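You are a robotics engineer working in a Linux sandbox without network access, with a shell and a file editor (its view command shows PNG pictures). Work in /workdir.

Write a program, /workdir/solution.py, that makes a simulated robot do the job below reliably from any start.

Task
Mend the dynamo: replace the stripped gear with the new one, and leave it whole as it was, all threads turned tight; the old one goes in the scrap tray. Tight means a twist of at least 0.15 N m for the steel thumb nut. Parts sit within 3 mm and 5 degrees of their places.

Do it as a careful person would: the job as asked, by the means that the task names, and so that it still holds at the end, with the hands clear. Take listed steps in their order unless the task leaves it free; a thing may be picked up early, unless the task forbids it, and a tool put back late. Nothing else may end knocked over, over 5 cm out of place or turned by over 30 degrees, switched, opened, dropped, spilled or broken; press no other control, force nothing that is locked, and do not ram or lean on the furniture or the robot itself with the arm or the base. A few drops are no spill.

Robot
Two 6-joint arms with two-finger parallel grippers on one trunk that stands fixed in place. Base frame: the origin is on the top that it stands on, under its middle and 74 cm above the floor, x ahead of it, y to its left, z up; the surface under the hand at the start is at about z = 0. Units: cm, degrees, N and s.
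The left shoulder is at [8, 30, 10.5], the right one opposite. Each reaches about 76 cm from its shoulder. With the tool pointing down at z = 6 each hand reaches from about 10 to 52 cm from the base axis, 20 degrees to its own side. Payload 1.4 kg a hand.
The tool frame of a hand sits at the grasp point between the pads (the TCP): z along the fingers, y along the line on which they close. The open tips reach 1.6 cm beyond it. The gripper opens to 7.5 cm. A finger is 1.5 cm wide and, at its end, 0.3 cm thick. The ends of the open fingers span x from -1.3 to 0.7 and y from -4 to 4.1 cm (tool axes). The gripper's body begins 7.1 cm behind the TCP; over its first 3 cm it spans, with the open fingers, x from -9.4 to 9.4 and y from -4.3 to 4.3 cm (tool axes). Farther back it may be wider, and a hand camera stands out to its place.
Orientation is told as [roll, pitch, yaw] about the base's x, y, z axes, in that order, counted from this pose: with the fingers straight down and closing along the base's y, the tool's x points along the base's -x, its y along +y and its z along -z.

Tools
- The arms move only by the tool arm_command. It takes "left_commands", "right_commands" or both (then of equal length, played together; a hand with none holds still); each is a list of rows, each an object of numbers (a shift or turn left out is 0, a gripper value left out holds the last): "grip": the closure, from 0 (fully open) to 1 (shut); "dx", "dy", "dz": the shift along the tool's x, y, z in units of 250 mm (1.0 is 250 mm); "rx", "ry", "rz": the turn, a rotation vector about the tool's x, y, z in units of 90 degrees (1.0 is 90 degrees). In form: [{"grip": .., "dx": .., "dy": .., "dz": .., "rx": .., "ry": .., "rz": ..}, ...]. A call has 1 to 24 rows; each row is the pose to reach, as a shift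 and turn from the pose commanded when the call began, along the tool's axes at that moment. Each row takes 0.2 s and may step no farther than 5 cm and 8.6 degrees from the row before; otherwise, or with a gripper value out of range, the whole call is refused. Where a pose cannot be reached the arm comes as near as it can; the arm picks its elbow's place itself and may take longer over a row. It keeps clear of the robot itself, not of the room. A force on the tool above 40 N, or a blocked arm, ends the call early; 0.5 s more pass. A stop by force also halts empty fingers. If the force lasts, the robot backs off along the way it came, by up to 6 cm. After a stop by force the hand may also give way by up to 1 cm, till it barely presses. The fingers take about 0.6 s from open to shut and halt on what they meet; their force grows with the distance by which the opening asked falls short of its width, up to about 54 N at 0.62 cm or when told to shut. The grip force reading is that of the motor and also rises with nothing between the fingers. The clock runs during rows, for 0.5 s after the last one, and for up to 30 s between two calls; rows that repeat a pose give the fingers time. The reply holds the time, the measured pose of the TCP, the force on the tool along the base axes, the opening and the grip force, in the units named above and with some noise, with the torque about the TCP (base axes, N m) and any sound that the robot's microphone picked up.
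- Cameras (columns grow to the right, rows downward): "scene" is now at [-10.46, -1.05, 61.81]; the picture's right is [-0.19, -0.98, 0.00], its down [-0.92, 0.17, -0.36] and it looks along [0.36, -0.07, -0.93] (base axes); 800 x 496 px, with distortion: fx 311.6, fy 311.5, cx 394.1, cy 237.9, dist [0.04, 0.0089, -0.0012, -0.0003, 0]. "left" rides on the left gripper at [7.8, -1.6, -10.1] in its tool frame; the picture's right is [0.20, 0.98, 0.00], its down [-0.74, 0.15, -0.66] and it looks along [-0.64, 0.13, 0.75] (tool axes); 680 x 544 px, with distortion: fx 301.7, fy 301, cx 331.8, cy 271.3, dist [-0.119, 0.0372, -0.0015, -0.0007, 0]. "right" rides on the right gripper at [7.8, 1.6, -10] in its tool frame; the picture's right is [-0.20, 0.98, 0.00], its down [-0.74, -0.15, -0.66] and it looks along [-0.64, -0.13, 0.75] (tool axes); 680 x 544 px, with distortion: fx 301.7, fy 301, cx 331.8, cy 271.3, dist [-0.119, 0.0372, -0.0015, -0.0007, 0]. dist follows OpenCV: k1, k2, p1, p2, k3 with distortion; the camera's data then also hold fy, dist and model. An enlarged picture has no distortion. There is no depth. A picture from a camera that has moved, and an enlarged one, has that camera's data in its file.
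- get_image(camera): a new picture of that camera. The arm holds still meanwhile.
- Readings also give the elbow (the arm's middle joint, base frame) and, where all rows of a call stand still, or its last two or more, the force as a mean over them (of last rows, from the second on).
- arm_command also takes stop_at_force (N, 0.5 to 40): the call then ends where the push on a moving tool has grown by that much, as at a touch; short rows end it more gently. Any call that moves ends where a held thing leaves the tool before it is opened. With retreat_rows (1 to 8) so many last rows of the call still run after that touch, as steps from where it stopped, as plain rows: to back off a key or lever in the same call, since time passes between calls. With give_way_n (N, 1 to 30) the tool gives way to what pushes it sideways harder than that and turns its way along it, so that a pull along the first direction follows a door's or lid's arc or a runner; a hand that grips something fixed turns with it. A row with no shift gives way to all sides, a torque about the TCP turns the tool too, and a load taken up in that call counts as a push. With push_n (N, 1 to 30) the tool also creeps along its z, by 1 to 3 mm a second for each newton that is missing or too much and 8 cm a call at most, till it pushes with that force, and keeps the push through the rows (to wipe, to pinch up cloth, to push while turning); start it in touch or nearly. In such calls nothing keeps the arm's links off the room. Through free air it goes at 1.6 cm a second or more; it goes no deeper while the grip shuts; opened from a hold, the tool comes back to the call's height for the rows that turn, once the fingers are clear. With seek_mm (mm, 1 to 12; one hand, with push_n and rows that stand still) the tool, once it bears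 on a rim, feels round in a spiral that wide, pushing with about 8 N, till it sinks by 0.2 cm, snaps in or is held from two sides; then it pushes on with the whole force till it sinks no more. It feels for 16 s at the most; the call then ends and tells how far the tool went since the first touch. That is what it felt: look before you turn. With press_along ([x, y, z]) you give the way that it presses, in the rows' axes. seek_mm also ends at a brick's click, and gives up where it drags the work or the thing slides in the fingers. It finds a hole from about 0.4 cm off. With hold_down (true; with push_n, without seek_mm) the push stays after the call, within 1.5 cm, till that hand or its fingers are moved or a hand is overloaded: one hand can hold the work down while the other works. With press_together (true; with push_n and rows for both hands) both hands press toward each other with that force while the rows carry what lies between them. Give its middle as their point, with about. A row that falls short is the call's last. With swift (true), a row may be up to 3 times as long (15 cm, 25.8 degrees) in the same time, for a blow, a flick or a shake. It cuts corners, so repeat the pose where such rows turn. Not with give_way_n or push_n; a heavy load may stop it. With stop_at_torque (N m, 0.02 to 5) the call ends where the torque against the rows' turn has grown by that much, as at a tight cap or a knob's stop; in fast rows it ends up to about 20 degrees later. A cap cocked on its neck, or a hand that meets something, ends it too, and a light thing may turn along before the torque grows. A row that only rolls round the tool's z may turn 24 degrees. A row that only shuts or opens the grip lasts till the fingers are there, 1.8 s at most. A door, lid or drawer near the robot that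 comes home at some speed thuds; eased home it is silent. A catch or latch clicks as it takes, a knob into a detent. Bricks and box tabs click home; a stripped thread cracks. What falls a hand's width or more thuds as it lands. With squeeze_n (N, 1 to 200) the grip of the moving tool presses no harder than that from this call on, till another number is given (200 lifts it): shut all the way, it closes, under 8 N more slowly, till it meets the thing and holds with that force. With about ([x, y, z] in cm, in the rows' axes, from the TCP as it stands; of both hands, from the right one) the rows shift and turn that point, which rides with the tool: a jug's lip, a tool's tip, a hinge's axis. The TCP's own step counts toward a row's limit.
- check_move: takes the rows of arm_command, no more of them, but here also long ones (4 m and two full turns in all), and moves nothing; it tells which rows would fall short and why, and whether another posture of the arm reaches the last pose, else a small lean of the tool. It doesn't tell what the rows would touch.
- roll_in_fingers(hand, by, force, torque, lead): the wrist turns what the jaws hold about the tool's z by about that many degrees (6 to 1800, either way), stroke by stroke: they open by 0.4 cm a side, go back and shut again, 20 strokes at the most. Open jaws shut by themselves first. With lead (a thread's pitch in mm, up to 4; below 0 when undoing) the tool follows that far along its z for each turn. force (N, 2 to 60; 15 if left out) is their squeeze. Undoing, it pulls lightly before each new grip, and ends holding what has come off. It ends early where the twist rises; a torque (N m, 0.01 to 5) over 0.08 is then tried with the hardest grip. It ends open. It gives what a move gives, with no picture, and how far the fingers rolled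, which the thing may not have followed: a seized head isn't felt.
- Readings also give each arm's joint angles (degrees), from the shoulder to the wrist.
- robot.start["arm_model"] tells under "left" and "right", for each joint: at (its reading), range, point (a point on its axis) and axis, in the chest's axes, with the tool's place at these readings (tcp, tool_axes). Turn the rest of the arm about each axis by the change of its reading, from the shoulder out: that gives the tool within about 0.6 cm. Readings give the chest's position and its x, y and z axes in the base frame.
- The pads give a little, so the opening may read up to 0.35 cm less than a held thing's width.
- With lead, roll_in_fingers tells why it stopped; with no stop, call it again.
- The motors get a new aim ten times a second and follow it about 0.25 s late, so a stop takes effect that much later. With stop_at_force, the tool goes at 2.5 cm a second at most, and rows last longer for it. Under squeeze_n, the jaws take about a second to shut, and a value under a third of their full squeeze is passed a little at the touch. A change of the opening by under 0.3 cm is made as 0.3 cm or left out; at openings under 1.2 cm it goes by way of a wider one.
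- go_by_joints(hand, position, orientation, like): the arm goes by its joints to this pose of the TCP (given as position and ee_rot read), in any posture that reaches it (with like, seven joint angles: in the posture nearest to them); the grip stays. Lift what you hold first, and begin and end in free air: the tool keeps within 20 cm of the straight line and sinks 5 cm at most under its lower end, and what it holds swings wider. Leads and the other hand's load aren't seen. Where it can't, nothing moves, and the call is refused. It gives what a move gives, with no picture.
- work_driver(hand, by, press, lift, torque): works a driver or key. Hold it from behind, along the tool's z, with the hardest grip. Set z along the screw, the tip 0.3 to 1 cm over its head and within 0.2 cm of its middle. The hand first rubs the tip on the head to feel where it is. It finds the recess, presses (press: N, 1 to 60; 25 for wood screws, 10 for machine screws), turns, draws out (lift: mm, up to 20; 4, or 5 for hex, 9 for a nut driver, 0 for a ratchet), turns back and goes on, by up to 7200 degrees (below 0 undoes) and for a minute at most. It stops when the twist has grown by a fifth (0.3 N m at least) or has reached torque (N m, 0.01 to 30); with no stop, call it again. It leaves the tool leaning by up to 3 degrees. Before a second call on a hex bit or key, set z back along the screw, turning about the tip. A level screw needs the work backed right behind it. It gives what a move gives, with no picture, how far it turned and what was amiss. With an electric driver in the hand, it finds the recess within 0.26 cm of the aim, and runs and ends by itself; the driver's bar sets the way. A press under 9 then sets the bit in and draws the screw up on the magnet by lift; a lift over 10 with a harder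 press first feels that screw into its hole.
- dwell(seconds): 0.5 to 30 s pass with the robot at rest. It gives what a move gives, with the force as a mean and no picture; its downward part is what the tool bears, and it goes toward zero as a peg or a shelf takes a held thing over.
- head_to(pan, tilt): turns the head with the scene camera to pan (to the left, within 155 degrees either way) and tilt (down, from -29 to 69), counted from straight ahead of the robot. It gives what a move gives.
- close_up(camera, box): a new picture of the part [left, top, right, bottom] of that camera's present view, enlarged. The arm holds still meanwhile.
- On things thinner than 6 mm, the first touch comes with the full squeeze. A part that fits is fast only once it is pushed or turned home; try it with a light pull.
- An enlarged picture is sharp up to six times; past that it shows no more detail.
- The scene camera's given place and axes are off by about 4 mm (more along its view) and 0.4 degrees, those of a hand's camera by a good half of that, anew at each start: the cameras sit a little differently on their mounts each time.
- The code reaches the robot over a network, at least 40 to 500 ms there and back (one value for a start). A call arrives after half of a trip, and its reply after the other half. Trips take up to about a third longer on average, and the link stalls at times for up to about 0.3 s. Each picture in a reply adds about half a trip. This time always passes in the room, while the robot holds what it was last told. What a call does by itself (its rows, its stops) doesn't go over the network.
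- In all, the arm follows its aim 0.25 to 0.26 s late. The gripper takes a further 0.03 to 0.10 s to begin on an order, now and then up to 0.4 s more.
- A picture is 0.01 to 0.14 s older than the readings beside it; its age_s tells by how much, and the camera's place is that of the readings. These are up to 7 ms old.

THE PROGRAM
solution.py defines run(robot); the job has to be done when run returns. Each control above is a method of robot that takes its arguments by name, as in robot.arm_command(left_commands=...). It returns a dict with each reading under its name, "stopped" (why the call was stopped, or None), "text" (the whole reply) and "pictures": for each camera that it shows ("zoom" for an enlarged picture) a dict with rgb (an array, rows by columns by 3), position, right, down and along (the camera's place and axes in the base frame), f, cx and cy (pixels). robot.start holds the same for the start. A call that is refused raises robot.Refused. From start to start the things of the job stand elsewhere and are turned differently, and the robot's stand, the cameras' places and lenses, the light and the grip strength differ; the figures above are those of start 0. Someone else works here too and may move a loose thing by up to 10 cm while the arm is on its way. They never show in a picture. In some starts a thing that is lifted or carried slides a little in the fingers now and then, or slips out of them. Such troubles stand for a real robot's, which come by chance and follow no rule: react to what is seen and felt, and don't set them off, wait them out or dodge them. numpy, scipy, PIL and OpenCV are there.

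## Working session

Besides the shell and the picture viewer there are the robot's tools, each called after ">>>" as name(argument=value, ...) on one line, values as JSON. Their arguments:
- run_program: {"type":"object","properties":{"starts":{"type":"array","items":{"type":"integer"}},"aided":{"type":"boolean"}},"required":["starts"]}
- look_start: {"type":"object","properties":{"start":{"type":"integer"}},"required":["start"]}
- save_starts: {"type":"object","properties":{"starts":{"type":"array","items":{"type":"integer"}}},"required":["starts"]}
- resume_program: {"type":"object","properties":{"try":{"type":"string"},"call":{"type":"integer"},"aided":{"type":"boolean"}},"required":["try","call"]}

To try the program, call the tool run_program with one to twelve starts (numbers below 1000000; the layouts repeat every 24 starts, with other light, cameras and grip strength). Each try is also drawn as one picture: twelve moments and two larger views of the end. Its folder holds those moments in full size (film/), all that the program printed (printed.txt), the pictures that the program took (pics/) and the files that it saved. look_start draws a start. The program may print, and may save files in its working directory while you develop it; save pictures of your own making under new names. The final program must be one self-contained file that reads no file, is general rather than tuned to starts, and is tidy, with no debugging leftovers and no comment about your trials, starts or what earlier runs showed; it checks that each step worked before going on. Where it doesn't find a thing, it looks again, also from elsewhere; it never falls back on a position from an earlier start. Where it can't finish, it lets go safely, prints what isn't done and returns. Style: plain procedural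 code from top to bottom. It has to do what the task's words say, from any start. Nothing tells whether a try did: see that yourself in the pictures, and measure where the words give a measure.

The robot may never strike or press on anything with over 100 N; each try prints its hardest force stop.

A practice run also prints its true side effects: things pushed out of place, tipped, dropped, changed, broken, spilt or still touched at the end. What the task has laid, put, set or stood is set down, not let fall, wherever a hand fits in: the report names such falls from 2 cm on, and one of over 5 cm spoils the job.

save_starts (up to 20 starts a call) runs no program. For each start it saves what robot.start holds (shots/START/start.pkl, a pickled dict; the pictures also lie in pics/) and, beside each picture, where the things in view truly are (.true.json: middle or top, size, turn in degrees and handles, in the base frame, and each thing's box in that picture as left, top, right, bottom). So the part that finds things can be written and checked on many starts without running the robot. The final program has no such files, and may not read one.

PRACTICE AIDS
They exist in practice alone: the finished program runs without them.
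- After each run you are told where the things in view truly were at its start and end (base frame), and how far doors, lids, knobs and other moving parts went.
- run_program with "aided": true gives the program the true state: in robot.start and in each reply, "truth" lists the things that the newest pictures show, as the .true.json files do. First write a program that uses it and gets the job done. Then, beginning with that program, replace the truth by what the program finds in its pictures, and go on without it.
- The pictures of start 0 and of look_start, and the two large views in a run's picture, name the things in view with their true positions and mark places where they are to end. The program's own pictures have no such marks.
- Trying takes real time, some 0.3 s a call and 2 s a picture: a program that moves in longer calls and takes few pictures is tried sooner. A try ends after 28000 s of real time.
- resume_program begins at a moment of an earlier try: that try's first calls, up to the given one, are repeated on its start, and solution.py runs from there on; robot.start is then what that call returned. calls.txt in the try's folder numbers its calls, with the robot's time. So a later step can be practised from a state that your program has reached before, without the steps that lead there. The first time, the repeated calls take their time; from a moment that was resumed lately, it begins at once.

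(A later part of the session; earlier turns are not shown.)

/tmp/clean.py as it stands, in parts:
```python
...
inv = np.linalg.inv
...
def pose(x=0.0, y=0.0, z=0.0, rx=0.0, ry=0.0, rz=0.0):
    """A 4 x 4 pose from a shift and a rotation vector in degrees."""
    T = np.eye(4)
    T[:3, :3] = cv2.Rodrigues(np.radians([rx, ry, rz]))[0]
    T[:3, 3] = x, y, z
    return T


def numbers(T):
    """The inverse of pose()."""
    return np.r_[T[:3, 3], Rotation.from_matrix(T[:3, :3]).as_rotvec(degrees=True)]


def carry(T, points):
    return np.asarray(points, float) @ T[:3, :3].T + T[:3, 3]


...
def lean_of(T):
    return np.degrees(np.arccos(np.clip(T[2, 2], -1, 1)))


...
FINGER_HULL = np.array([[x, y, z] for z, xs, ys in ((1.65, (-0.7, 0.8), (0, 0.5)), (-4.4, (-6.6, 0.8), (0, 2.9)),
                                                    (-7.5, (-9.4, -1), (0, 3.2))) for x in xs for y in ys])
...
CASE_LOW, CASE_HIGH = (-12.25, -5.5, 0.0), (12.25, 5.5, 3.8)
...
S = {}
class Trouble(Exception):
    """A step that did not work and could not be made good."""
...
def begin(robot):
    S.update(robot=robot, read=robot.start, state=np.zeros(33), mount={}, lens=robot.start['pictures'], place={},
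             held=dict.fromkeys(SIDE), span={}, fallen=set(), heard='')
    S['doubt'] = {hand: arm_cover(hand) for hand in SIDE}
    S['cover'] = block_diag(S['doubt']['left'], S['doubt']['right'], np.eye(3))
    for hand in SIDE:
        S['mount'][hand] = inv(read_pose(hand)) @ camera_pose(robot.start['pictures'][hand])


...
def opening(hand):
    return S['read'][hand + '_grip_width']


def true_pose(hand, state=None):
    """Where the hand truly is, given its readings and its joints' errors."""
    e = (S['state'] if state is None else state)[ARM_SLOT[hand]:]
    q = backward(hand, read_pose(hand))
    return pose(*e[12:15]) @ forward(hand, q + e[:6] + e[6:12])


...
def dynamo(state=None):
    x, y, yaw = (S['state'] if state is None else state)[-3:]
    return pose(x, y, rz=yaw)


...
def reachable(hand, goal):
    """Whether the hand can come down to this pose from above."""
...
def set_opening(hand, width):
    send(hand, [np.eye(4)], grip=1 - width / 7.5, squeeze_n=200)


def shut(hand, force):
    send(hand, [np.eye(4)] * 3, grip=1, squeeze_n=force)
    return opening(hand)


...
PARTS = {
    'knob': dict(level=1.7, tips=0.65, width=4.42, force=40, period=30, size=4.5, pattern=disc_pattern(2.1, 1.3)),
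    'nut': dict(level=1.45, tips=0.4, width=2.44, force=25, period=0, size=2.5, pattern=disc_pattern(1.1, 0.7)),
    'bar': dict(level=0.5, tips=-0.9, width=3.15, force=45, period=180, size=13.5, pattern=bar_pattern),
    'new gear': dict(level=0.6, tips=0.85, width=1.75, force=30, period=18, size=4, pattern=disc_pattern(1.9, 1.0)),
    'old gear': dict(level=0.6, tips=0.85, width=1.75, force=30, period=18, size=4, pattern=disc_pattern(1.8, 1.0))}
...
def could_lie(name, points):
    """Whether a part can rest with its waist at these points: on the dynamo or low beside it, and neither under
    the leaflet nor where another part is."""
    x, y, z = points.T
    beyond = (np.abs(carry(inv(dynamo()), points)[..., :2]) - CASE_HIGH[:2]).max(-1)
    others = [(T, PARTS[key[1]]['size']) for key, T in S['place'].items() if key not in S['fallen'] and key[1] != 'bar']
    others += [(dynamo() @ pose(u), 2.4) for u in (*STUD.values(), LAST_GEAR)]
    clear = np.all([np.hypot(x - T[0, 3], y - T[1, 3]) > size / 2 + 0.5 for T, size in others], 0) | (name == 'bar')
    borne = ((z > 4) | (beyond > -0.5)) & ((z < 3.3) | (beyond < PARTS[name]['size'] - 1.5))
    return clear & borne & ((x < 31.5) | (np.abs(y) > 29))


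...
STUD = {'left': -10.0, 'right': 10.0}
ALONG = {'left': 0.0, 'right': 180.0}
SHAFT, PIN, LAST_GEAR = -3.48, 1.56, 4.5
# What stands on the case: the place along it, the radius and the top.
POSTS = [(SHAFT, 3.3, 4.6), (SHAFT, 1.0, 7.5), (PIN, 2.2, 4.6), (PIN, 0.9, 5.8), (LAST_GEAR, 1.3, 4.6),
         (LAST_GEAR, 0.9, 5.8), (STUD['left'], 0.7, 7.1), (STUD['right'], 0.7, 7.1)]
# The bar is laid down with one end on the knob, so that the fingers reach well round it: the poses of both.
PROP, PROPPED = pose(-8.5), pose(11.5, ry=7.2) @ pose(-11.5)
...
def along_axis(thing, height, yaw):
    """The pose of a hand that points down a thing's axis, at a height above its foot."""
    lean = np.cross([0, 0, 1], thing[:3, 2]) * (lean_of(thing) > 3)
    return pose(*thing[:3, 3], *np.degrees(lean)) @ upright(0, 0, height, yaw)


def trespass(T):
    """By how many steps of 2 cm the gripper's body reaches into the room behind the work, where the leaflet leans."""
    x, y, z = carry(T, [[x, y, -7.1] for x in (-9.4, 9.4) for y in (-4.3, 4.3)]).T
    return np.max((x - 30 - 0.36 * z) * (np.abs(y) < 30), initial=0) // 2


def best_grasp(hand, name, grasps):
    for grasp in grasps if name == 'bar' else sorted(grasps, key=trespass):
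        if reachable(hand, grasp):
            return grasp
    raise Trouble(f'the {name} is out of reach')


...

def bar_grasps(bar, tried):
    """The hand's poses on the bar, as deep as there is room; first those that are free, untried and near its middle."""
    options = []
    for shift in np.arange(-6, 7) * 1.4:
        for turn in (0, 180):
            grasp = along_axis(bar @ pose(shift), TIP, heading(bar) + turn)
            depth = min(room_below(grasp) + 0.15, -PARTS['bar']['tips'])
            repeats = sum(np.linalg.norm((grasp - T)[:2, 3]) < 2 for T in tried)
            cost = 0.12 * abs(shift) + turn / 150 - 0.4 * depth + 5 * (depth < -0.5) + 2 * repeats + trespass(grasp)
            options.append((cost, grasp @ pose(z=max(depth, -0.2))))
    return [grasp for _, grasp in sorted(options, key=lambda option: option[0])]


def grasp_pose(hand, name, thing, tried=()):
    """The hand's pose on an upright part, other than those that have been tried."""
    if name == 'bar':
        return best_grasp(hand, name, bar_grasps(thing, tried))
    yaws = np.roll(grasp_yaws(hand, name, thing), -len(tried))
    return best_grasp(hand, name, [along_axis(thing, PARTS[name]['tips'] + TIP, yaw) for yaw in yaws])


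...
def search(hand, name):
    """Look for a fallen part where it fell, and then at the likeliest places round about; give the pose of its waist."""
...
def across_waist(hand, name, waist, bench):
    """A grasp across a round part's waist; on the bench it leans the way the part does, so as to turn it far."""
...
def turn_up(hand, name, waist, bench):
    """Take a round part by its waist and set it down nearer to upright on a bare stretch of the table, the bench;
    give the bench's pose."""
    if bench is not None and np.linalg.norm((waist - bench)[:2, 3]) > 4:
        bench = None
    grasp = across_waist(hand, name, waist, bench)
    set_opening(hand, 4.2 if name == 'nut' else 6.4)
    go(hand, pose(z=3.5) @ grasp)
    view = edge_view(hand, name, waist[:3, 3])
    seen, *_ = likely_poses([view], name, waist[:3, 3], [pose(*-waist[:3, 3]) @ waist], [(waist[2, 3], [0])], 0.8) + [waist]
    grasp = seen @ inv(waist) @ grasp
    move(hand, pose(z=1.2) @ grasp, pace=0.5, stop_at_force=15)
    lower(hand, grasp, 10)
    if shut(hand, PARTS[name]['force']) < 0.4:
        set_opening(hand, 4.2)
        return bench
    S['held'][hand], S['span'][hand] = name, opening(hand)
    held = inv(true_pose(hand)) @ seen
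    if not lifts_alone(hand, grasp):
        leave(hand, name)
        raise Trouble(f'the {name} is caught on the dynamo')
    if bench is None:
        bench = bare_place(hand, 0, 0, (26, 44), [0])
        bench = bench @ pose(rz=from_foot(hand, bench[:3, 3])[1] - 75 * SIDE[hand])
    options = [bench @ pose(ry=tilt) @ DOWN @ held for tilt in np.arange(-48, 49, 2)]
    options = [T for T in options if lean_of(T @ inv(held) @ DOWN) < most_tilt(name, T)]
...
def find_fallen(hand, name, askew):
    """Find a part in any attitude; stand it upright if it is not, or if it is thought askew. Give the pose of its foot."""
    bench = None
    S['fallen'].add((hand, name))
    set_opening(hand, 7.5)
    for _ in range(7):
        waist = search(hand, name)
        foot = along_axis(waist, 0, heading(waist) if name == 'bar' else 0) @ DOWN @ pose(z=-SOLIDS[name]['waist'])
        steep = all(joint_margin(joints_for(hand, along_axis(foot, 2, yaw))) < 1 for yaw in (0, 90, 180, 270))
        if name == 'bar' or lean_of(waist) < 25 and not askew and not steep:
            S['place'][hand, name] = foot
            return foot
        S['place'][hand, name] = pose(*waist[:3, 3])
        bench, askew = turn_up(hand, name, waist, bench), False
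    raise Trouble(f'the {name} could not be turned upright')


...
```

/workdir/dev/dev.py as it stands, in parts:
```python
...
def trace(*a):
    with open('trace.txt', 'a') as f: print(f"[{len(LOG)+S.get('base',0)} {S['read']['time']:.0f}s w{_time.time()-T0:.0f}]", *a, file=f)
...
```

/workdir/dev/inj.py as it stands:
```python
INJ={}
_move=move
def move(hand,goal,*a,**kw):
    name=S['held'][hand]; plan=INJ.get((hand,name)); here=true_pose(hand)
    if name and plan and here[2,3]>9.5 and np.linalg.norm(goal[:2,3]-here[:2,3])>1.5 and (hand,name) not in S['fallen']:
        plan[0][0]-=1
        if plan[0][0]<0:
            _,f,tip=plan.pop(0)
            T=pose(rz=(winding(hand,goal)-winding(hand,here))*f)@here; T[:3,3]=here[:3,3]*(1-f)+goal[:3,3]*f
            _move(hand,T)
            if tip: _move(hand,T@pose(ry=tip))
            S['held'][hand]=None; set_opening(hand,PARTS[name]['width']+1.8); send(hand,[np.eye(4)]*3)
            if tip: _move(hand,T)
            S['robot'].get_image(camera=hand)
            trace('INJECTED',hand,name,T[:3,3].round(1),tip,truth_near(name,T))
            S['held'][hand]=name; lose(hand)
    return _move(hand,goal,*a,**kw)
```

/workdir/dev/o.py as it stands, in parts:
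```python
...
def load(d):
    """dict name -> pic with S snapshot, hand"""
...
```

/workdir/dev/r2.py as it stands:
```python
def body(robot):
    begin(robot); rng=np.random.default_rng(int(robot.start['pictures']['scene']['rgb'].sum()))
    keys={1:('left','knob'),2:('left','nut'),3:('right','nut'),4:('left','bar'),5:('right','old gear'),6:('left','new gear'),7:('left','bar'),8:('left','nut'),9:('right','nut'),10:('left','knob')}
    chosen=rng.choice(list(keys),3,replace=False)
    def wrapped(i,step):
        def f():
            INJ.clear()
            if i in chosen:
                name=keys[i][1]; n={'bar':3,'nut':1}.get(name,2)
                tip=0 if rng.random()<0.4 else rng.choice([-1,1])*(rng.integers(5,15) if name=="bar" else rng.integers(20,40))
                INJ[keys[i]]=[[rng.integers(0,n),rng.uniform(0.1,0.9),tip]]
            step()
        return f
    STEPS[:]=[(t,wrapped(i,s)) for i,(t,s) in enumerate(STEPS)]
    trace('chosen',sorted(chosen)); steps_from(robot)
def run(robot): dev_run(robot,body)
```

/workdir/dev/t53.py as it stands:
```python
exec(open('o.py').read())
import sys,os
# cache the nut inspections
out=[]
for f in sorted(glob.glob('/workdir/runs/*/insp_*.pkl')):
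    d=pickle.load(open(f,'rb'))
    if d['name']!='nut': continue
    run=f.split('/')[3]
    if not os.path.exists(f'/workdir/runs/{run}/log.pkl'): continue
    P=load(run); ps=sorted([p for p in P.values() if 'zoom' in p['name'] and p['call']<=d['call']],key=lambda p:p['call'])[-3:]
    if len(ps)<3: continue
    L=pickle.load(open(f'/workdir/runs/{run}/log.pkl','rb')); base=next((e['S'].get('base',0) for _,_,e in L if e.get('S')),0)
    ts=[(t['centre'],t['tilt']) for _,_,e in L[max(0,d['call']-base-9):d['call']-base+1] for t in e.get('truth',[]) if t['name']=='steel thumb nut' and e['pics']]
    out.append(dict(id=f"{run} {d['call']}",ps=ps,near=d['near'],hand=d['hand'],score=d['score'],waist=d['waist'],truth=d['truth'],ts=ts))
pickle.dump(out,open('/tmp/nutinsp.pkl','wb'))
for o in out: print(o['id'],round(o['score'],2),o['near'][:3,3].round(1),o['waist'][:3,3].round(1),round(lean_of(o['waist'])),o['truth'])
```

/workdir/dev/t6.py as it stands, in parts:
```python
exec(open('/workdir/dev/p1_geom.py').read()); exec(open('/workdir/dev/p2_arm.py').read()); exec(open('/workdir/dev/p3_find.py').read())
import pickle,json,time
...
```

```bash
cd /workdir/dev; python3 - <<'E'
def rep(a,b):
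    global s
    assert s.count(a)==1,a
    s=s.replace(a,b)
s=open('p4_handle.py').read()
rep("""SHAFT, PIN, LAST_GEAR = -3.48, 1.56, 4.5
# What stands on the case: the place along it, the radius and the top.
POSTS = [(SHAFT, 3.3, 4.6), (SHAFT, 1.0, 7.5), (PIN, 2.2, 4.6), (PIN, 0.9, 5.8), (LAST_GEAR, 1.3, 4.6),
         (LAST_GEAR, 0.9, 5.8), (STUD['left'], 0.7, 7.1), (STUD['right'], 0.7, 7.1)]
""","""SHAFT, PIN, LAST_GEAR, LAMP = -3.48, 1.56, 4.5, (7.1, -4.0)
# What stands on the case: the place along and across it, the radius and the top.
POSTS = [(SHAFT, 0, 3.3, 4.6), (SHAFT, 0, 1.0, 7.5), (PIN, 0, 2.2, 4.6), (PIN, 0, 0.9, 5.8), (LAST_GEAR, 0, 1.3, 4.6),
         (LAST_GEAR, 0, 0.9, 5.8), (STUD['left'], 0, 0.7, 7.1), (STUD['right'], 0, 0.7, 7.1), (*LAMP, 0.6, 5.0)]
""")
a=s.index("def best_grasp("); b=s.index("def bar_grasps(")
s=s[:a]+'''def parts_about():
    """The poses and the radii of the round parts whose places are known."""
    return [(T, PARTS[name]['size'] / 2) for (hand, name), T in S['place'].items()
            if name != 'bar' and (hand, name) not in S['fallen']]


def room_below(hand, grasp):
    """How far the fingers, as open as now, can go down from a pose before they meet the table, the dynamo or a part."""
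    finger = np.linspace(FINGER_HULL[:4], FINGER_HULL[4:8], 9).reshape(-1, 3)
    finger = np.vstack([finger + [0, opening(hand) / 2 - closed, 0] for closed in (0, 0.55)])
    points = carry(grasp, np.vstack([finger, finger * [1, -1, 1]]))
    floor = CASE_HIGH[2] * (np.abs(carry(inv(dynamo()), points)[:, :2]) - CASE_HIGH[:2] < 0.3).all(1)
    posts = [(dynamo() @ pose(u, v), radius, top) for u, v, radius, top in POSTS]
    for T, radius, top in posts + [(T, radius, T[2, 3] + 2) for T, radius in parts_about()]:
        floor = np.maximum(floor, top * (np.linalg.norm(points[:, :2] - T[:2, 3], axis=1) < radius + 0.3))
    return np.min(points[:, 2] - floor)


def best_grasp(hand, name, grasps):
    """The first grasp within reach; on a fallen round part, one that has room and has not missed before."""
    def hindrance(grasp):
        if (hand, name) not in S['fallen']:
            return trespass(grasp)
        misses = sum(np.linalg.norm(numbers(inv(T) @ grasp) / [1, 1, 1, 10, 10, 10]) < 2 for T in S['missed'])
        return trespass(grasp) + 3 * misses + 4 * (room_below(hand, grasp) < -0.7)

    for grasp in grasps if name == 'bar' else sorted(grasps, key=hindrance):
        if reachable(hand, grasp):
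            return grasp
    raise Trouble(f'the {name} is out of reach')


'''+s[b:]
rep("def bar_grasps(bar, tried):","def bar_grasps(hand, bar, tried):")
rep("min(room_below(grasp) + 0.15","min(room_below(hand, grasp) + 0.15")
rep("bar_grasps(thing, tried))","bar_grasps(hand, thing, tried))")
rep("""    grasp = across_waist(hand, name, waist, bench)
    set_opening(hand, 4.2 if name == 'nut' else 6.4)
""","""    set_opening(hand, 4.2 if name == 'nut' else 6.4)
    grasp = across_waist(hand, name, waist, bench)
""")
rep("""    if shut(hand, PARTS[name]['force']) < 0.4:
        trace('  missed')
        set_opening(hand, 4.2)
        return bench
""","""    if true_pose(hand)[2, 3] > grasp[2, 3] + 1.1 or shut(hand, PARTS[name]['force']) < 0.4:
        trace('  missed')
        S['missed'].append(grasp)
        set_opening(hand, max(opening(hand), 4.2))
        return bench
""")
open('p4_handle.py','w').write(s)
s=open('p3_more.py').read()
rep("""    others = [(T, PARTS[key[1]]['size']) for key, T in S['place'].items() if key not in S['fallen'] and key[1] != 'bar']
    others += [(dynamo() @ pose(u), 2.4) for u in (*STUD.values(), LAST_GEAR)]
    clear = np.all([np.hypot(x - T[0, 3], y - T[1, 3]) > size / 2 + 0.5 for T, size in others], 0) | (name == 'bar')
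""","""    others = parts_about() + [(dynamo() @ pose(*place), 1.2) for place in [*zip(STUD.values()), (LAST_GEAR,), LAMP]]
    clear = np.all([np.hypot(x - T[0, 3], y - T[1, 3]) > radius + 0.5 for T, radius in others], 0) | (name == 'bar')
""".replace("""    others = parts_about() + [(dynamo() @ pose(*place), 1.2) for place in [*zip(STUD.values()), (LAST_GEAR,), LAMP]]
""","""    others = [(dynamo() @ pose(u), 1.2) for u in (*STUD.values(), LAST_GEAR)] + [(dynamo() @ pose(*LAMP), 0.8)]
    others += parts_about()
"""))
open('p3_more.py','w').write(s)
s=open('p2_arm.py').read()
rep("fallen=set(), heard='')","fallen=set(), missed=[], heard='')")
open('p2_arm.py','w').write(s)
E
python3 final.py /tmp/clean.py; echo "pass" > /tmp/v.py; python3 t53.py > /tmp/l.txt; sed -i "s/^sel=.*/sel=[o for o in C if o['id'].startswith('048_start6') or kind(o)=='neg' and o['id'].startswith('048') and o['score']>0.07]/" t54.py; time python3 t54.py /tmp/v.py full;  python3 - <<'E'
import pickle
R=pickle.load(open('/tmp/R.pkl','rb'))
for r in R: print(r[0],r[1],[(float(a),b,c) for a,b,c in r[2]])
E
grep ^048 /tmp/l.txt | grep -v start11
```

```text
unused top ['run']
1845 lines; longest 124 ; over 130: []
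variant 0
   side 
   flat 0.07
   neg 0.18 0.18 0.14 -0.04 -0.13
048_start6 207 flat [(0.07, True, 0)]
048_start6 218 neg [(-0.13, False, 0)]
048_start6 229 neg [(-0.04, False, 1)]
048_start6 252 neg [(0.14, False, 167)]
048_start6 276 neg [(0.18, False, 180)]
048_start6 300 neg [(0.18, False, 180)]
048_start3 124 0.01 [21.2 17.7  0. ] [20.2 16.8  4.6] 0 ([24.5, 6.4, 1.3], 90)
048_start3 135 0.17 [25.1  5.8  0. ] [24.6  6.   1.4] 90 ([24.5, 6.4, 1.3], 90)
048_start3 163 0.18 [26. 44.  0.] [25.8 43.8  1. ] 90 ([26.2, 44.1, 1.3], 90)
048_start3 189 0.38 [26. 44.  0.] [26.5 43.4  0.6] 3 ([26.7, 43.6, 0.7], 0)
048_start3 540 -0.01 [21.2 18.1  0. ] [20.  17.1  4.4] 1 ([29.4, 23.2, 1.3], 90)
048_start3 551 0.2 [29.8 23.1  0. ] [29.5 23.3  1.2] 90 ([29.4, 23.2, 1.3], 90)
048_start3 581 0.37 [26. 44.  0.] [26.6 43.9  0.9] 3 ([26.6, 44.0, 0.7], 0)
048_start4 144 0.0 [16.6 16.7  0. ] [19.  19.5  6.5] 180 ([22.2, 18.5, 0.7], 0)
048_start4 155 0.4 [21.8 18.3  0. ] [22.1 18.6  0.9] 3 ([22.2, 18.5, 0.7], 0)
048_start4 175 0.4 [22.1 18.6 -0.1] [22.1 18.6  0.9] 3 ([22.2, 18.5, 0.7], 0)
048_start4 204 0.37 [26. 44.  0.] [25.8 44.   0.6] 4 ([26.3, 43.7, 0.7], 0)
048_start5 388 -0.0 [17.  19.7  0. ] [18.7 21.8  3.6] 0 ([29.7, 26.6, 0.7], 180)
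048_start5 399 0.41 [28.8 26.8  0. ] [29.6 27.1  0.4] 176 ([29.7, 26.6, 0.7], 180)
048_start5 427 0.42 [26. 44.  0.] [26.  44.3  0.3] 180 ([26.0, 43.5, 0.7], 180)
048_start5 454 0.22 [26. 44.  0.] [24.9 43.2  1.3] 90 ([24.8, 42.6, 1.3], 90)
048_start5 481 0.38 [26. 44.  0.] [25.6 44.   0.9] 4 ([25.7, 43.1, 0.7], 0)
048_start5 610 0.01 [23.4 -0.1  0. ] [25.4  2.7  6.7] 180 ([28.6, 0.7, 0.7], 0)
048_start5 621 0.46 [28.4  1.1  0. ] [28.5  1.1  1. ] 0 ([28.6, 0.7, 0.7], 0)
048_start5 642 0.45 [28.5  1.   0.1] [28.5  1.1  0.9] 0 ([28.6, 0.7, 0.7], 0)
048_start5 671 0.38 [ 26. -44.   0.] [ 25.8 -44.2   0.9] 3 ([25.9, -44.1, 0.7], 0)
048_start6 207 0.07 [23.4  0.6  0. ] [24.2  1.7  4.6] 0 ([24.1, 1.5, 4.5], 0)
048_start6 218 -0.13 [ 30.8 -10.9   0. ] [ 31.6 -10.9   3.4] 0 ([24.1, 1.5, 4.5], 0)
048_start6 229 0.18 [17.1  5.9  3.8] [18.   2.6  3. ] 180 ([24.1, 1.5, 4.5], 0)
048_start6 252 0.17 [17.8  2.8  0. ] [17.6  2.7  3. ] 180 ([23.6, 1.5, 4.5], 0)
048_start6 276 0.18 [16.9  3.2  0. ] [16.8  3.   3.2] 180 ([23.0, 1.6, 4.5], 0)
048_start6 300 0.18 [16.7  3.4  0. ] [16.3  3.3  3.2] 180 ([22.5, 1.6, 4.5], 0)
048_start7 127 -0.01 [18.7 16.4  0. ] [20.6 18.5  3.6] 0 ([26.3, 21.9, 0.7], 0)
048_start7 138 0.38 [26.5 21.6  0. ] [26.6 21.7  1. ] 2 ([26.3, 21.9, 0.7], 0)
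048_start7 502 0.23 [19.4 17.1  0. ] [21.  17.4  5.2] 90 ([21.1, 17.5, 5.1], 90)
048_start7 531 0.38 [26. 44.  0.] [25.1 44.8  1. ] 3 ([25.2, 44.9, 0.7], 0)
048_start8 183 -0.0 [20.3 18.9  0. ] [21.7 20.8  3.3] 0 ([28.2, 18.4, 0.7], 180)
048_start8 194 0.46 [27.6 18.4  0. ] [28.3 18.4  0.4] 180 ([28.2, 18.4, 0.7], 180)
048_start8 222 0.43 [26. 44.  0.] [25.5 43.9  0.7] 175 ([25.8, 43.7, 0.7], 180)
048_start8 249 0.21 [26. 44.  0.] [26.  44.1  1.5] 90 ([26.4, 43.7, 1.3], 90)
048_start8 276 0.37 [26. 44.  0.] [26.1 44.2  1. ] 4 ([26.3, 43.8, 0.7], 0)
real	0m32.236s
user	1m2.911s
sys	0m0.198s
```

```bash
cd /workdir/dev; python3 - <<'E'
s=open('p4_handle.py').read()
a="""        waist = search(hand, name)
        foot = along_axis("""
assert a in s
s=s.replace(a,"""        waist = search(hand, name)
        if name != 'bar' and lean_of(waist) < 8:
            waist = pose(*waist[:3, 3])
        foot = along_axis(""")
open('p4_handle.py','w').write(s)
E
python3 final.py /tmp/clean.py; ./mk.sh inj.py r2.py
```

```text
unused top ['run']
1847 lines; longest 124 ; over 130: []
```

>>> run_program(starts=[11,6,10,12,14,17], aided=true)

```text
start 11: the program ran to its end; ended at 1249 s after 670 calls; force stops 0; side effects: none; picture: runs/049_start11/film.png
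truly, at the start (base frame, cm): dynamo case middle [15.2, 6.7, 3.6], turned -93.0 degrees; large gear middle [15.4, 10.2, 5.7], turned -93.0 degrees; new gear middle [21.0, 31.0, 1.3], turned 90.0 degrees; cover bar middle [15.2, 6.7, 6.2], turned -93.0 degrees; steel thumb nut middle [15.7, 16.7, 7.2], turned -93.0 degrees; steel thumb nut middle [14.8, -3.3, 7.2], turned -93.0 degrees; hand knob middle [15.4, 10.2, 7.8], turned -93.0 degrees; stripped gear middle [15.3, 5.2, 4.9], turned -84.0 degrees; scrap tray inside top [21.0, -17.5, 0.4], turned -90.0 degrees; spares tray middle [21.0, 31.0, 0.6], turned -90.0 degrees; dynamo leaflet middle [38.5, 7.7, 13.3], turned -92.0 degrees; scrap tray middle [21.0, -17.5, 1.2], turned -90.0 degrees; tape measure middle [65.0, -43.0, 3.3], turned -70.0 degrees; offcut bin middle [62.0, -58.0, 6.3], turned -90.0 degrees; orange t-shirt middle [28.9, 64.7, 3.1], its own corners (two of the hem, then the upper outer ends) [[32.1, 65.8, 0.9], [29.5, 66.5, 0.1], [23.1, 73.3, 0.1], [31.6, 54.7, 0.2]], the middle of its top edge [24.5, 63.0, 0.2], 21% lying open
truly, at the end (base frame, cm): dynamo case middle [15.3, 7.3, 3.6], turned -93.0 degrees; large gear middle [15.5, 10.7, 5.7], turned -93.0 degrees; small gear middle [15.0, 2.7, 4.9], turned -93.0 degrees; new gear middle [15.1, 5.7, 4.9], turned -48.0 degrees; cover bar middle [15.2, 7.3, 6.2], turned -93.0 degrees; steel thumb nut middle [15.8, 17.2, 7.2], turned -42.0 degrees; steel thumb nut middle [14.7, -2.7, 7.7], turned 149.0 degrees; hand knob middle [17.1, 53.4, 1.1], turned 12.0 degrees; stripped gear middle [20.7, -18.1, 1.3], turned -151.0 degrees; scrap tray inside top [21.0, -17.5, 0.4], turned -90.0 degrees; spares tray middle [20.9, 30.9, 0.6],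 turned -90.0 degrees; scrap tray middle [21.0, -17.5, 1.2], turned -90.0 degrees; dynamo leaflet middle [38.5, 7.7, 13.3], turned -92.0 degrees; orange t-shirt middle [28.9, 64.7, 3.1], its own corners (two of the hem, then the upper outer ends) [[32.1, 65.8, 0.9], [29.5, 66.5, 0.1], [23.1, 73.3, 0.1], [31.6, 54.7, 0.2]], the middle of its top edge [24.5, 63.0, 0.2], 21% lying open
the knob has slipped out of the left hand
the bar has slipped out of the left hand
the nut has slipped out of the right hand
FAILED 9 screwing the right nut tight budget
CRASH RuntimeError('budget')

start 6: the program ran to its end; ended at 335 s after 190 calls; force stops 0; side effects: none; picture: runs/049_start6/film.png
truly, at the start (base frame, cm): dynamo case middle [21.3, 10.0, 3.6], turned -83.0 degrees; large gear middle [20.9, 13.4, 5.7], turned -83.0 degrees; new gear middle [21.0, 31.0, 1.3], turned 90.0 degrees; cover bar middle [21.3, 10.0, 6.2], turned -83.0 degrees; steel thumb nut middle [20.1, 19.9, 7.2], turned -83.0 degrees; steel thumb nut middle [22.5, 0.0, 7.2], turned -83.0 degrees; hand knob middle [20.9, 13.4, 7.8], turned -83.0 degrees; stripped gear middle [21.6, 8.5, 4.9], turned -74.0 degrees; scrap tray inside top [20.8, -11.8, 0.4], turned 162.0 degrees; spares tray middle [21.0, 31.0, 0.6], turned -90.0 degrees; scrap tray middle [20.8, -11.8, 1.2], turned 162.0 degrees; dynamo leaflet middle [40.1, 0.8, 13.3], turned -90.0 degrees; tape measure middle [65.0, -43.0, 3.3], turned -70.0 degrees; offcut bin middle [62.0, -58.0, 6.3], turned -90.0 degrees; orange t-shirt middle [28.9, 64.7, 3.1], its own corners (two of the hem, then the upper outer ends) [[32.1, 65.8, 0.9], [29.5, 66.5, 0.1], [23.1, 73.3, 0.1], [31.6, 54.7, 0.2]], the middle of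 its top edge [24.5, 63.0, 0.2], 21% lying open; magnifying glass middle [63.0, 66.0, 0.9], turned -65.0 degrees
truly, at the end (base frame, cm): dynamo case middle [21.3, 10.0, 3.6], turned -84.0 degrees; large gear middle [20.9, 13.5, 5.7], turned -84.0 degrees; new gear middle [21.0, 31.0, 1.3], turned 90.0 degrees; cover bar middle [21.3, 10.0, 6.2], turned -84.0 degrees; steel thumb nut middle [23.7, 19.4, 4.5], turned -85.0 degrees; steel thumb nut middle [25.2, 1.1, 5.1], turned 96.0 degrees; hand knob middle [21.0, 53.3, 1.1], turned 0.0 degrees; stripped gear middle [21.6, 8.5, 4.9], turned -74.0 degrees; scrap tray inside top [20.8, -11.8, 0.4], turned 162.0 degrees; spares tray middle [21.0, 31.0, 0.6], turned -90.0 degrees; dynamo leaflet middle [40.1, 0.8, 13.3], turned -90.0 degrees; scrap tray middle [20.8, -11.8, 1.2], turned 162.0 degrees; orange t-shirt middle [28.9, 64.7, 3.1], its own corners (two of the hem, then the upper outer ends) [[32.1, 65.8, 0.9], [29.5, 66.5, 0.1], [23.1, 73.3, 0.1], [31.6, 54.7, 0.2]], the middle of its top edge [24.5, 63.0, 0.2], 21% lying open
FAILED 3 taking the right nut off row 4 steps farther than a row can; nothing moved

start 10: the program ran to its end; ended at 400 s after 275 calls; force stops 2, the hardest at 48 N; side effects: none; picture: runs/049_start10/film.png
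truly, at the start (base frame, cm): dynamo case middle [15.4, 5.3, 3.6], turned -72.0 degrees; large gear middle [14.3, 8.6, 5.7], turned -72.0 degrees; new gear middle [21.0, 31.0, 1.3], turned 90.0 degrees; cover bar middle [15.4, 5.3, 6.2], turned -72.0 degrees; steel thumb nut middle [12.2, 14.8, 7.2], turned -72.0 degrees; steel thumb nut middle [18.5, -4.2, 7.2], turned -72.0 degrees; hand knob middle [14.3, 8.6, 7.8], turned -72.0 degrees; stripped gear middle [16.0, 3.9, 4.9], turned -63.0 degrees; scrap tray inside top [22.8, -20.7, 0.4], turned -91.0 degrees; spares tray middle [21.0, 31.0, 0.6], turned -90.0 degrees; scrap tray middle [22.8, -20.7, 1.2], turned -91.0 degrees; dynamo leaflet middle [39.8, -1.9, 13.3], turned -90.0 degrees; tape measure middle [65.0, -43.0, 3.3], turned -70.0 degrees; offcut bin middle [62.0, -58.0, 6.3], turned -90.0 degrees; orange t-shirt middle [28.9, 64.7, 3.1], its own corners (two of the hem, then the upper outer ends) [[32.1, 65.8, 0.9], [29.5, 66.5, 0.1], [23.1, 73.3, 0.1], [31.6, 54.7, 0.2]], the middle of its top edge [24.5, 63.0, 0.2], 21% lying open; magnifying glass middle [63.0, 66.0, 0.9], turned -65.0 degrees
truly, at the end (base frame, cm): dynamo case middle [15.5, 5.4, 3.6], turned -72.0 degrees; large gear middle [14.4, 8.7, 5.7], turned -72.0 degrees; small gear middle [16.9, 1.0, 4.9], turned -72.0 degrees; new gear middle [21.0, 31.0, 1.3], turned 90.0 degrees; cover bar middle [15.5, 5.4, 6.2], turned -72.0 degrees; steel thumb nut middle [13.3, 19.5, 0.7], turned 9.0 degrees; steel thumb nut middle [18.5, -4.2, 7.2], turned -72.0 degrees; hand knob middle [21.4, 52.9, 1.1], turned 0.0 degrees; stripped gear middle [16.1, 4.0, 4.9], turned -63.0 degrees; scrap tray inside top [22.8, -20.7, 0.4], turned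 -91.0 degrees; spares tray middle [21.0, 31.0, 0.6], turned -90.0 degrees; scrap tray middle [22.8, -20.7, 1.2], turned -91.0 degrees; dynamo leaflet middle [39.8, -1.9, 13.3], turned -90.0 degrees; tape measure middle [65.0, -43.0, 3.3], turned -70.0 degrees; offcut bin middle [62.0, -58.0, 6.3], turned -90.0 degrees
the nut has slipped out of the left hand
FAILED 2 taking the left nut off the nut could not be turned upright

start 12: the program ran to its end; ended at 524 s after 319 calls; force stops 0; side effects: none; picture: runs/049_start12/film.png
truly, at the start (base frame, cm): dynamo case middle [19.4, 9.1, 3.6], turned -79.0 degrees; large gear middle [18.7, 12.5, 5.7], turned -79.0 degrees; new gear middle [21.0, 31.0, 1.3], turned 90.0 degrees; cover bar middle [19.4, 9.1, 6.2], turned -79.0 degrees; steel thumb nut middle [17.4, 18.9, 7.2], turned -79.0 degrees; steel thumb nut middle [21.4, -0.7, 7.2], turned -79.0 degrees; hand knob middle [18.7, 12.5, 7.8], turned -79.0 degrees; stripped gear middle [19.8, 7.6, 4.9], turned -70.0 degrees; scrap tray inside top [21.0, -20.3, 0.4], turned -79.0 degrees; spares tray middle [21.0, 31.0, 0.6], turned -90.0 degrees; scrap tray middle [21.0, -20.3, 1.2], turned -79.0 degrees; dynamo leaflet middle [39.9, 7.3, 13.3], turned -90.0 degrees; tape measure middle [65.0, -43.0, 3.3], turned -70.0 degrees; orange t-shirt middle [28.9, 64.7, 3.1], its own corners (two of the hem, then the upper outer ends) [[32.1, 65.8, 0.9], [29.5, 66.5, 0.1], [23.1, 73.3, 0.1], [31.6, 54.7, 0.2]], the middle of its top edge [24.5, 63.0, 0.2], 21% lying open; offcut bin middle [62.0, -58.0, 6.3], turned -90.0 degrees
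truly, at the end (base frame, cm): dynamo case middle [19.2, 9.1, 3.6], turned -78.0 degrees; large gear middle [18.5, 12.5, 5.7], turned -78.0 degrees; small gear middle [20.2, 4.6, 4.9], turned -78.0 degrees; new gear middle [21.0, 31.0, 1.3], turned 90.0 degrees; cover bar middle [19.2, 9.1, 6.2], turned -78.0 degrees; steel thumb nut middle [20.8, 18.6, 4.5], turned -61.0 degrees; steel thumb nut middle [27.7, 4.3, 0.7], turned -53.0 degrees; hand knob middle [21.1, 53.0, 1.1], turned -1.0 degrees; stripped gear middle [19.6, 7.6, 4.9], turned -69.0 degrees; scrap tray inside top [21.0, -20.3, 0.4], turned -79.0 degrees; spares tray middle [21.0, 31.0, 0.6], turned -90.0 degrees; dynamo leaflet middle [42.2, 7.3, 13.3], turned -91.0 degrees; scrap tray middle [21.0, -20.3, 1.2], turned -79.0 degrees; orange t-shirt middle [28.9, 64.7, 3.1], its own corners (two of the hem, then the upper outer ends) [[32.1, 65.8, 0.9], [29.5, 66.5, 0.1], [23.1, 73.3, 0.1], [31.6, 54.7, 0.2]], the middle of its top edge [24.5, 63.0, 0.2], 21% lying open
the nut has slipped out of the right hand
FAILED 3 taking the right nut off the nut could not be turned upright

start 14: the program ran to its end; ended at 771 s after 415 calls; force stops 0; side effects: none; picture: runs/049_start14/film.png
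truly, at the start (base frame, cm): dynamo case middle [22.9, 10.3, 3.6], turned -90.0 degrees; large gear middle [22.9, 13.8, 5.7], turned -90.0 degrees; new gear middle [21.0, 31.0, 1.3], turned 90.0 degrees; cover bar middle [22.9, 10.3, 6.2], turned -90.0 degrees; steel thumb nut middle [22.9, 20.3, 7.2], turned -90.0 degrees; steel thumb nut middle [23.0, 0.3, 7.2], turned -90.0 degrees; hand knob middle [22.9, 13.8, 7.8], turned -90.0 degrees; stripped gear middle [23.1, 8.8, 4.9], turned -81.0 degrees; scrap tray inside top [20.2, -11.8, 0.4], turned -166.0 degrees; spares tray middle [21.0, 31.0, 0.6], turned -90.0 degrees; dynamo leaflet middle [40.6, 6.9, 13.3], turned -89.0 degrees; scrap tray middle [20.2, -11.8, 1.2], turned -166.0 degrees; tape measure middle [65.0, -43.0, 3.3], turned -70.0 degrees; orange t-shirt middle [28.9, 64.7, 3.1], its own corners (two of the hem, then the upper outer ends) [[32.1, 65.8, 0.9], [29.5, 66.5, 0.1], [23.1, 73.3, 0.1], [31.6, 54.7, 0.2]], the middle of its top edge [24.5, 63.0, 0.2], 21% lying open; offcut bin middle [62.0, -58.0, 6.3], turned -90.0 degrees
truly, at the end (base frame, cm): dynamo case middle [22.9, 10.3, 3.6], turned -90.0 degrees; large gear middle [22.9, 13.8, 5.7], turned -90.0 degrees; small gear middle [23.0, 5.7, 4.9], turned -90.0 degrees; new gear middle [21.0, 31.0, 1.3], turned 90.0 degrees; cover bar middle [27.0, 47.2, 1.6], turned -44.0 degrees; steel thumb nut middle [26.2, 19.4, 4.5], turned -103.0 degrees; steel thumb nut middle [26.8, 1.2, 4.5], turned -86.0 degrees; hand knob middle [20.7, 53.0, 1.2], turned 0.0 degrees; stripped gear middle [28.3, -41.8, 0.9], turned 106.0 degrees; scrap tray inside top [20.2, -11.8, 0.4], turned -166.0 degrees; spares tray middle [21.0, 31.0, 0.6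], turned -90.0 degrees; dynamo leaflet middle [40.6, 6.9, 13.3], turned -89.0 degrees; scrap tray middle [20.2, -11.8, 1.2], turned -166.0 degrees; orange t-shirt middle [28.9, 64.7, 3.1], its own corners (two of the hem, then the upper outer ends) [[32.1, 65.8, 0.9], [29.5, 66.5, 0.1], [23.1, 73.3, 0.1], [31.6, 54.7, 0.2]], the middle of its top edge [24.5, 63.0, 0.2], 21% lying open; offcut bin middle [62.0, -58.0, 6.3], turned -90.0 degrees; tape measure middle [65.0, -43.0, 3.3], turned -70.0 degrees
the old gear has slipped out of the right hand
FAILED 5 putting the stripped gear in the scrap tray the old gear could not be turned upright

start 17: the program ran to its end; ended at 168 s after 103 calls; force stops 0; side effects: none; picture: runs/049_start17/film.png
truly, at the start (base frame, cm): dynamo case middle [19.2, 7.2, 3.6], turned -84.0 degrees; large gear middle [18.9, 10.7, 5.7], turned -84.0 degrees; new gear middle [21.0, 31.0, 1.3], turned 90.0 degrees; cover bar middle [19.2, 7.2, 6.2], turned -84.0 degrees; steel thumb nut middle [18.2, 17.2, 7.2], turned -84.0 degrees; steel thumb nut middle [20.2, -2.7, 7.2], turned -84.0 degrees; hand knob middle [18.9, 10.7, 7.8], turned -84.0 degrees; stripped gear middle [19.5, 5.7, 4.9], turned -75.0 degrees; scrap tray inside top [22.7, -18.0, 0.4], turned -93.0 degrees; spares tray middle [21.0, 31.0, 0.6], turned -90.0 degrees; scrap tray middle [22.7, -18.0, 1.2], turned -93.0 degrees; dynamo leaflet middle [39.8, -1.9, 13.3], turned -90.0 degrees; tape measure middle [65.0, -43.0, 3.3], turned -70.0 degrees; offcut bin middle [62.0, -58.0, 6.3], turned -90.0 degrees; orange t-shirt middle [28.9, 64.7, 3.1], its own corners (two of the hem, then the upper outer ends) [[32.1, 65.8, 0.9], [29.5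, 66.5, 0.1], [23.1, 73.3, 0.1], [31.6, 54.7, 0.2]], the middle of its top edge [24.5, 63.0, 0.2], 21% lying open; magnifying glass middle [63.0, 66.0, 0.9], turned -65.0 degrees
truly, at the end (base frame, cm): dynamo case middle [19.2, 7.2, 3.6], turned -84.0 degrees; large gear middle [18.9, 10.7, 5.7], turned -85.0 degrees; small gear middle [19.7, 2.7, 4.9], turned -84.0 degrees; new gear middle [21.0, 31.0, 1.3], turned 90.0 degrees; cover bar middle [19.2, 7.2, 6.2], turned -84.0 degrees; steel thumb nut middle [18.2, 17.2, 7.2], turned -84.0 degrees; steel thumb nut middle [20.2, -2.7, 7.2], turned -84.0 degrees; hand knob middle [31.7, 21.2, 2.5], turned -19.0 degrees; stripped gear middle [19.5, 5.7, 4.9], turned -75.0 degrees; scrap tray inside top [22.7, -18.0, 0.4], turned -93.0 degrees; scrap tray middle [22.7, -18.0, 1.2], turned -93.0 degrees; spares tray middle [21.0, 31.0, 0.6], turned -90.0 degrees; dynamo leaflet middle [39.8, -1.9, 13.3], turned -90.0 degrees; tape measure middle [65.0, -43.0, 3.3], turned -70.0 degrees; offcut bin middle [62.0, -58.0, 6.3], turned -90.0 degrees
the knob has slipped out of the left hand
FAILED 1 taking the knob off the knob is not to be found
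```

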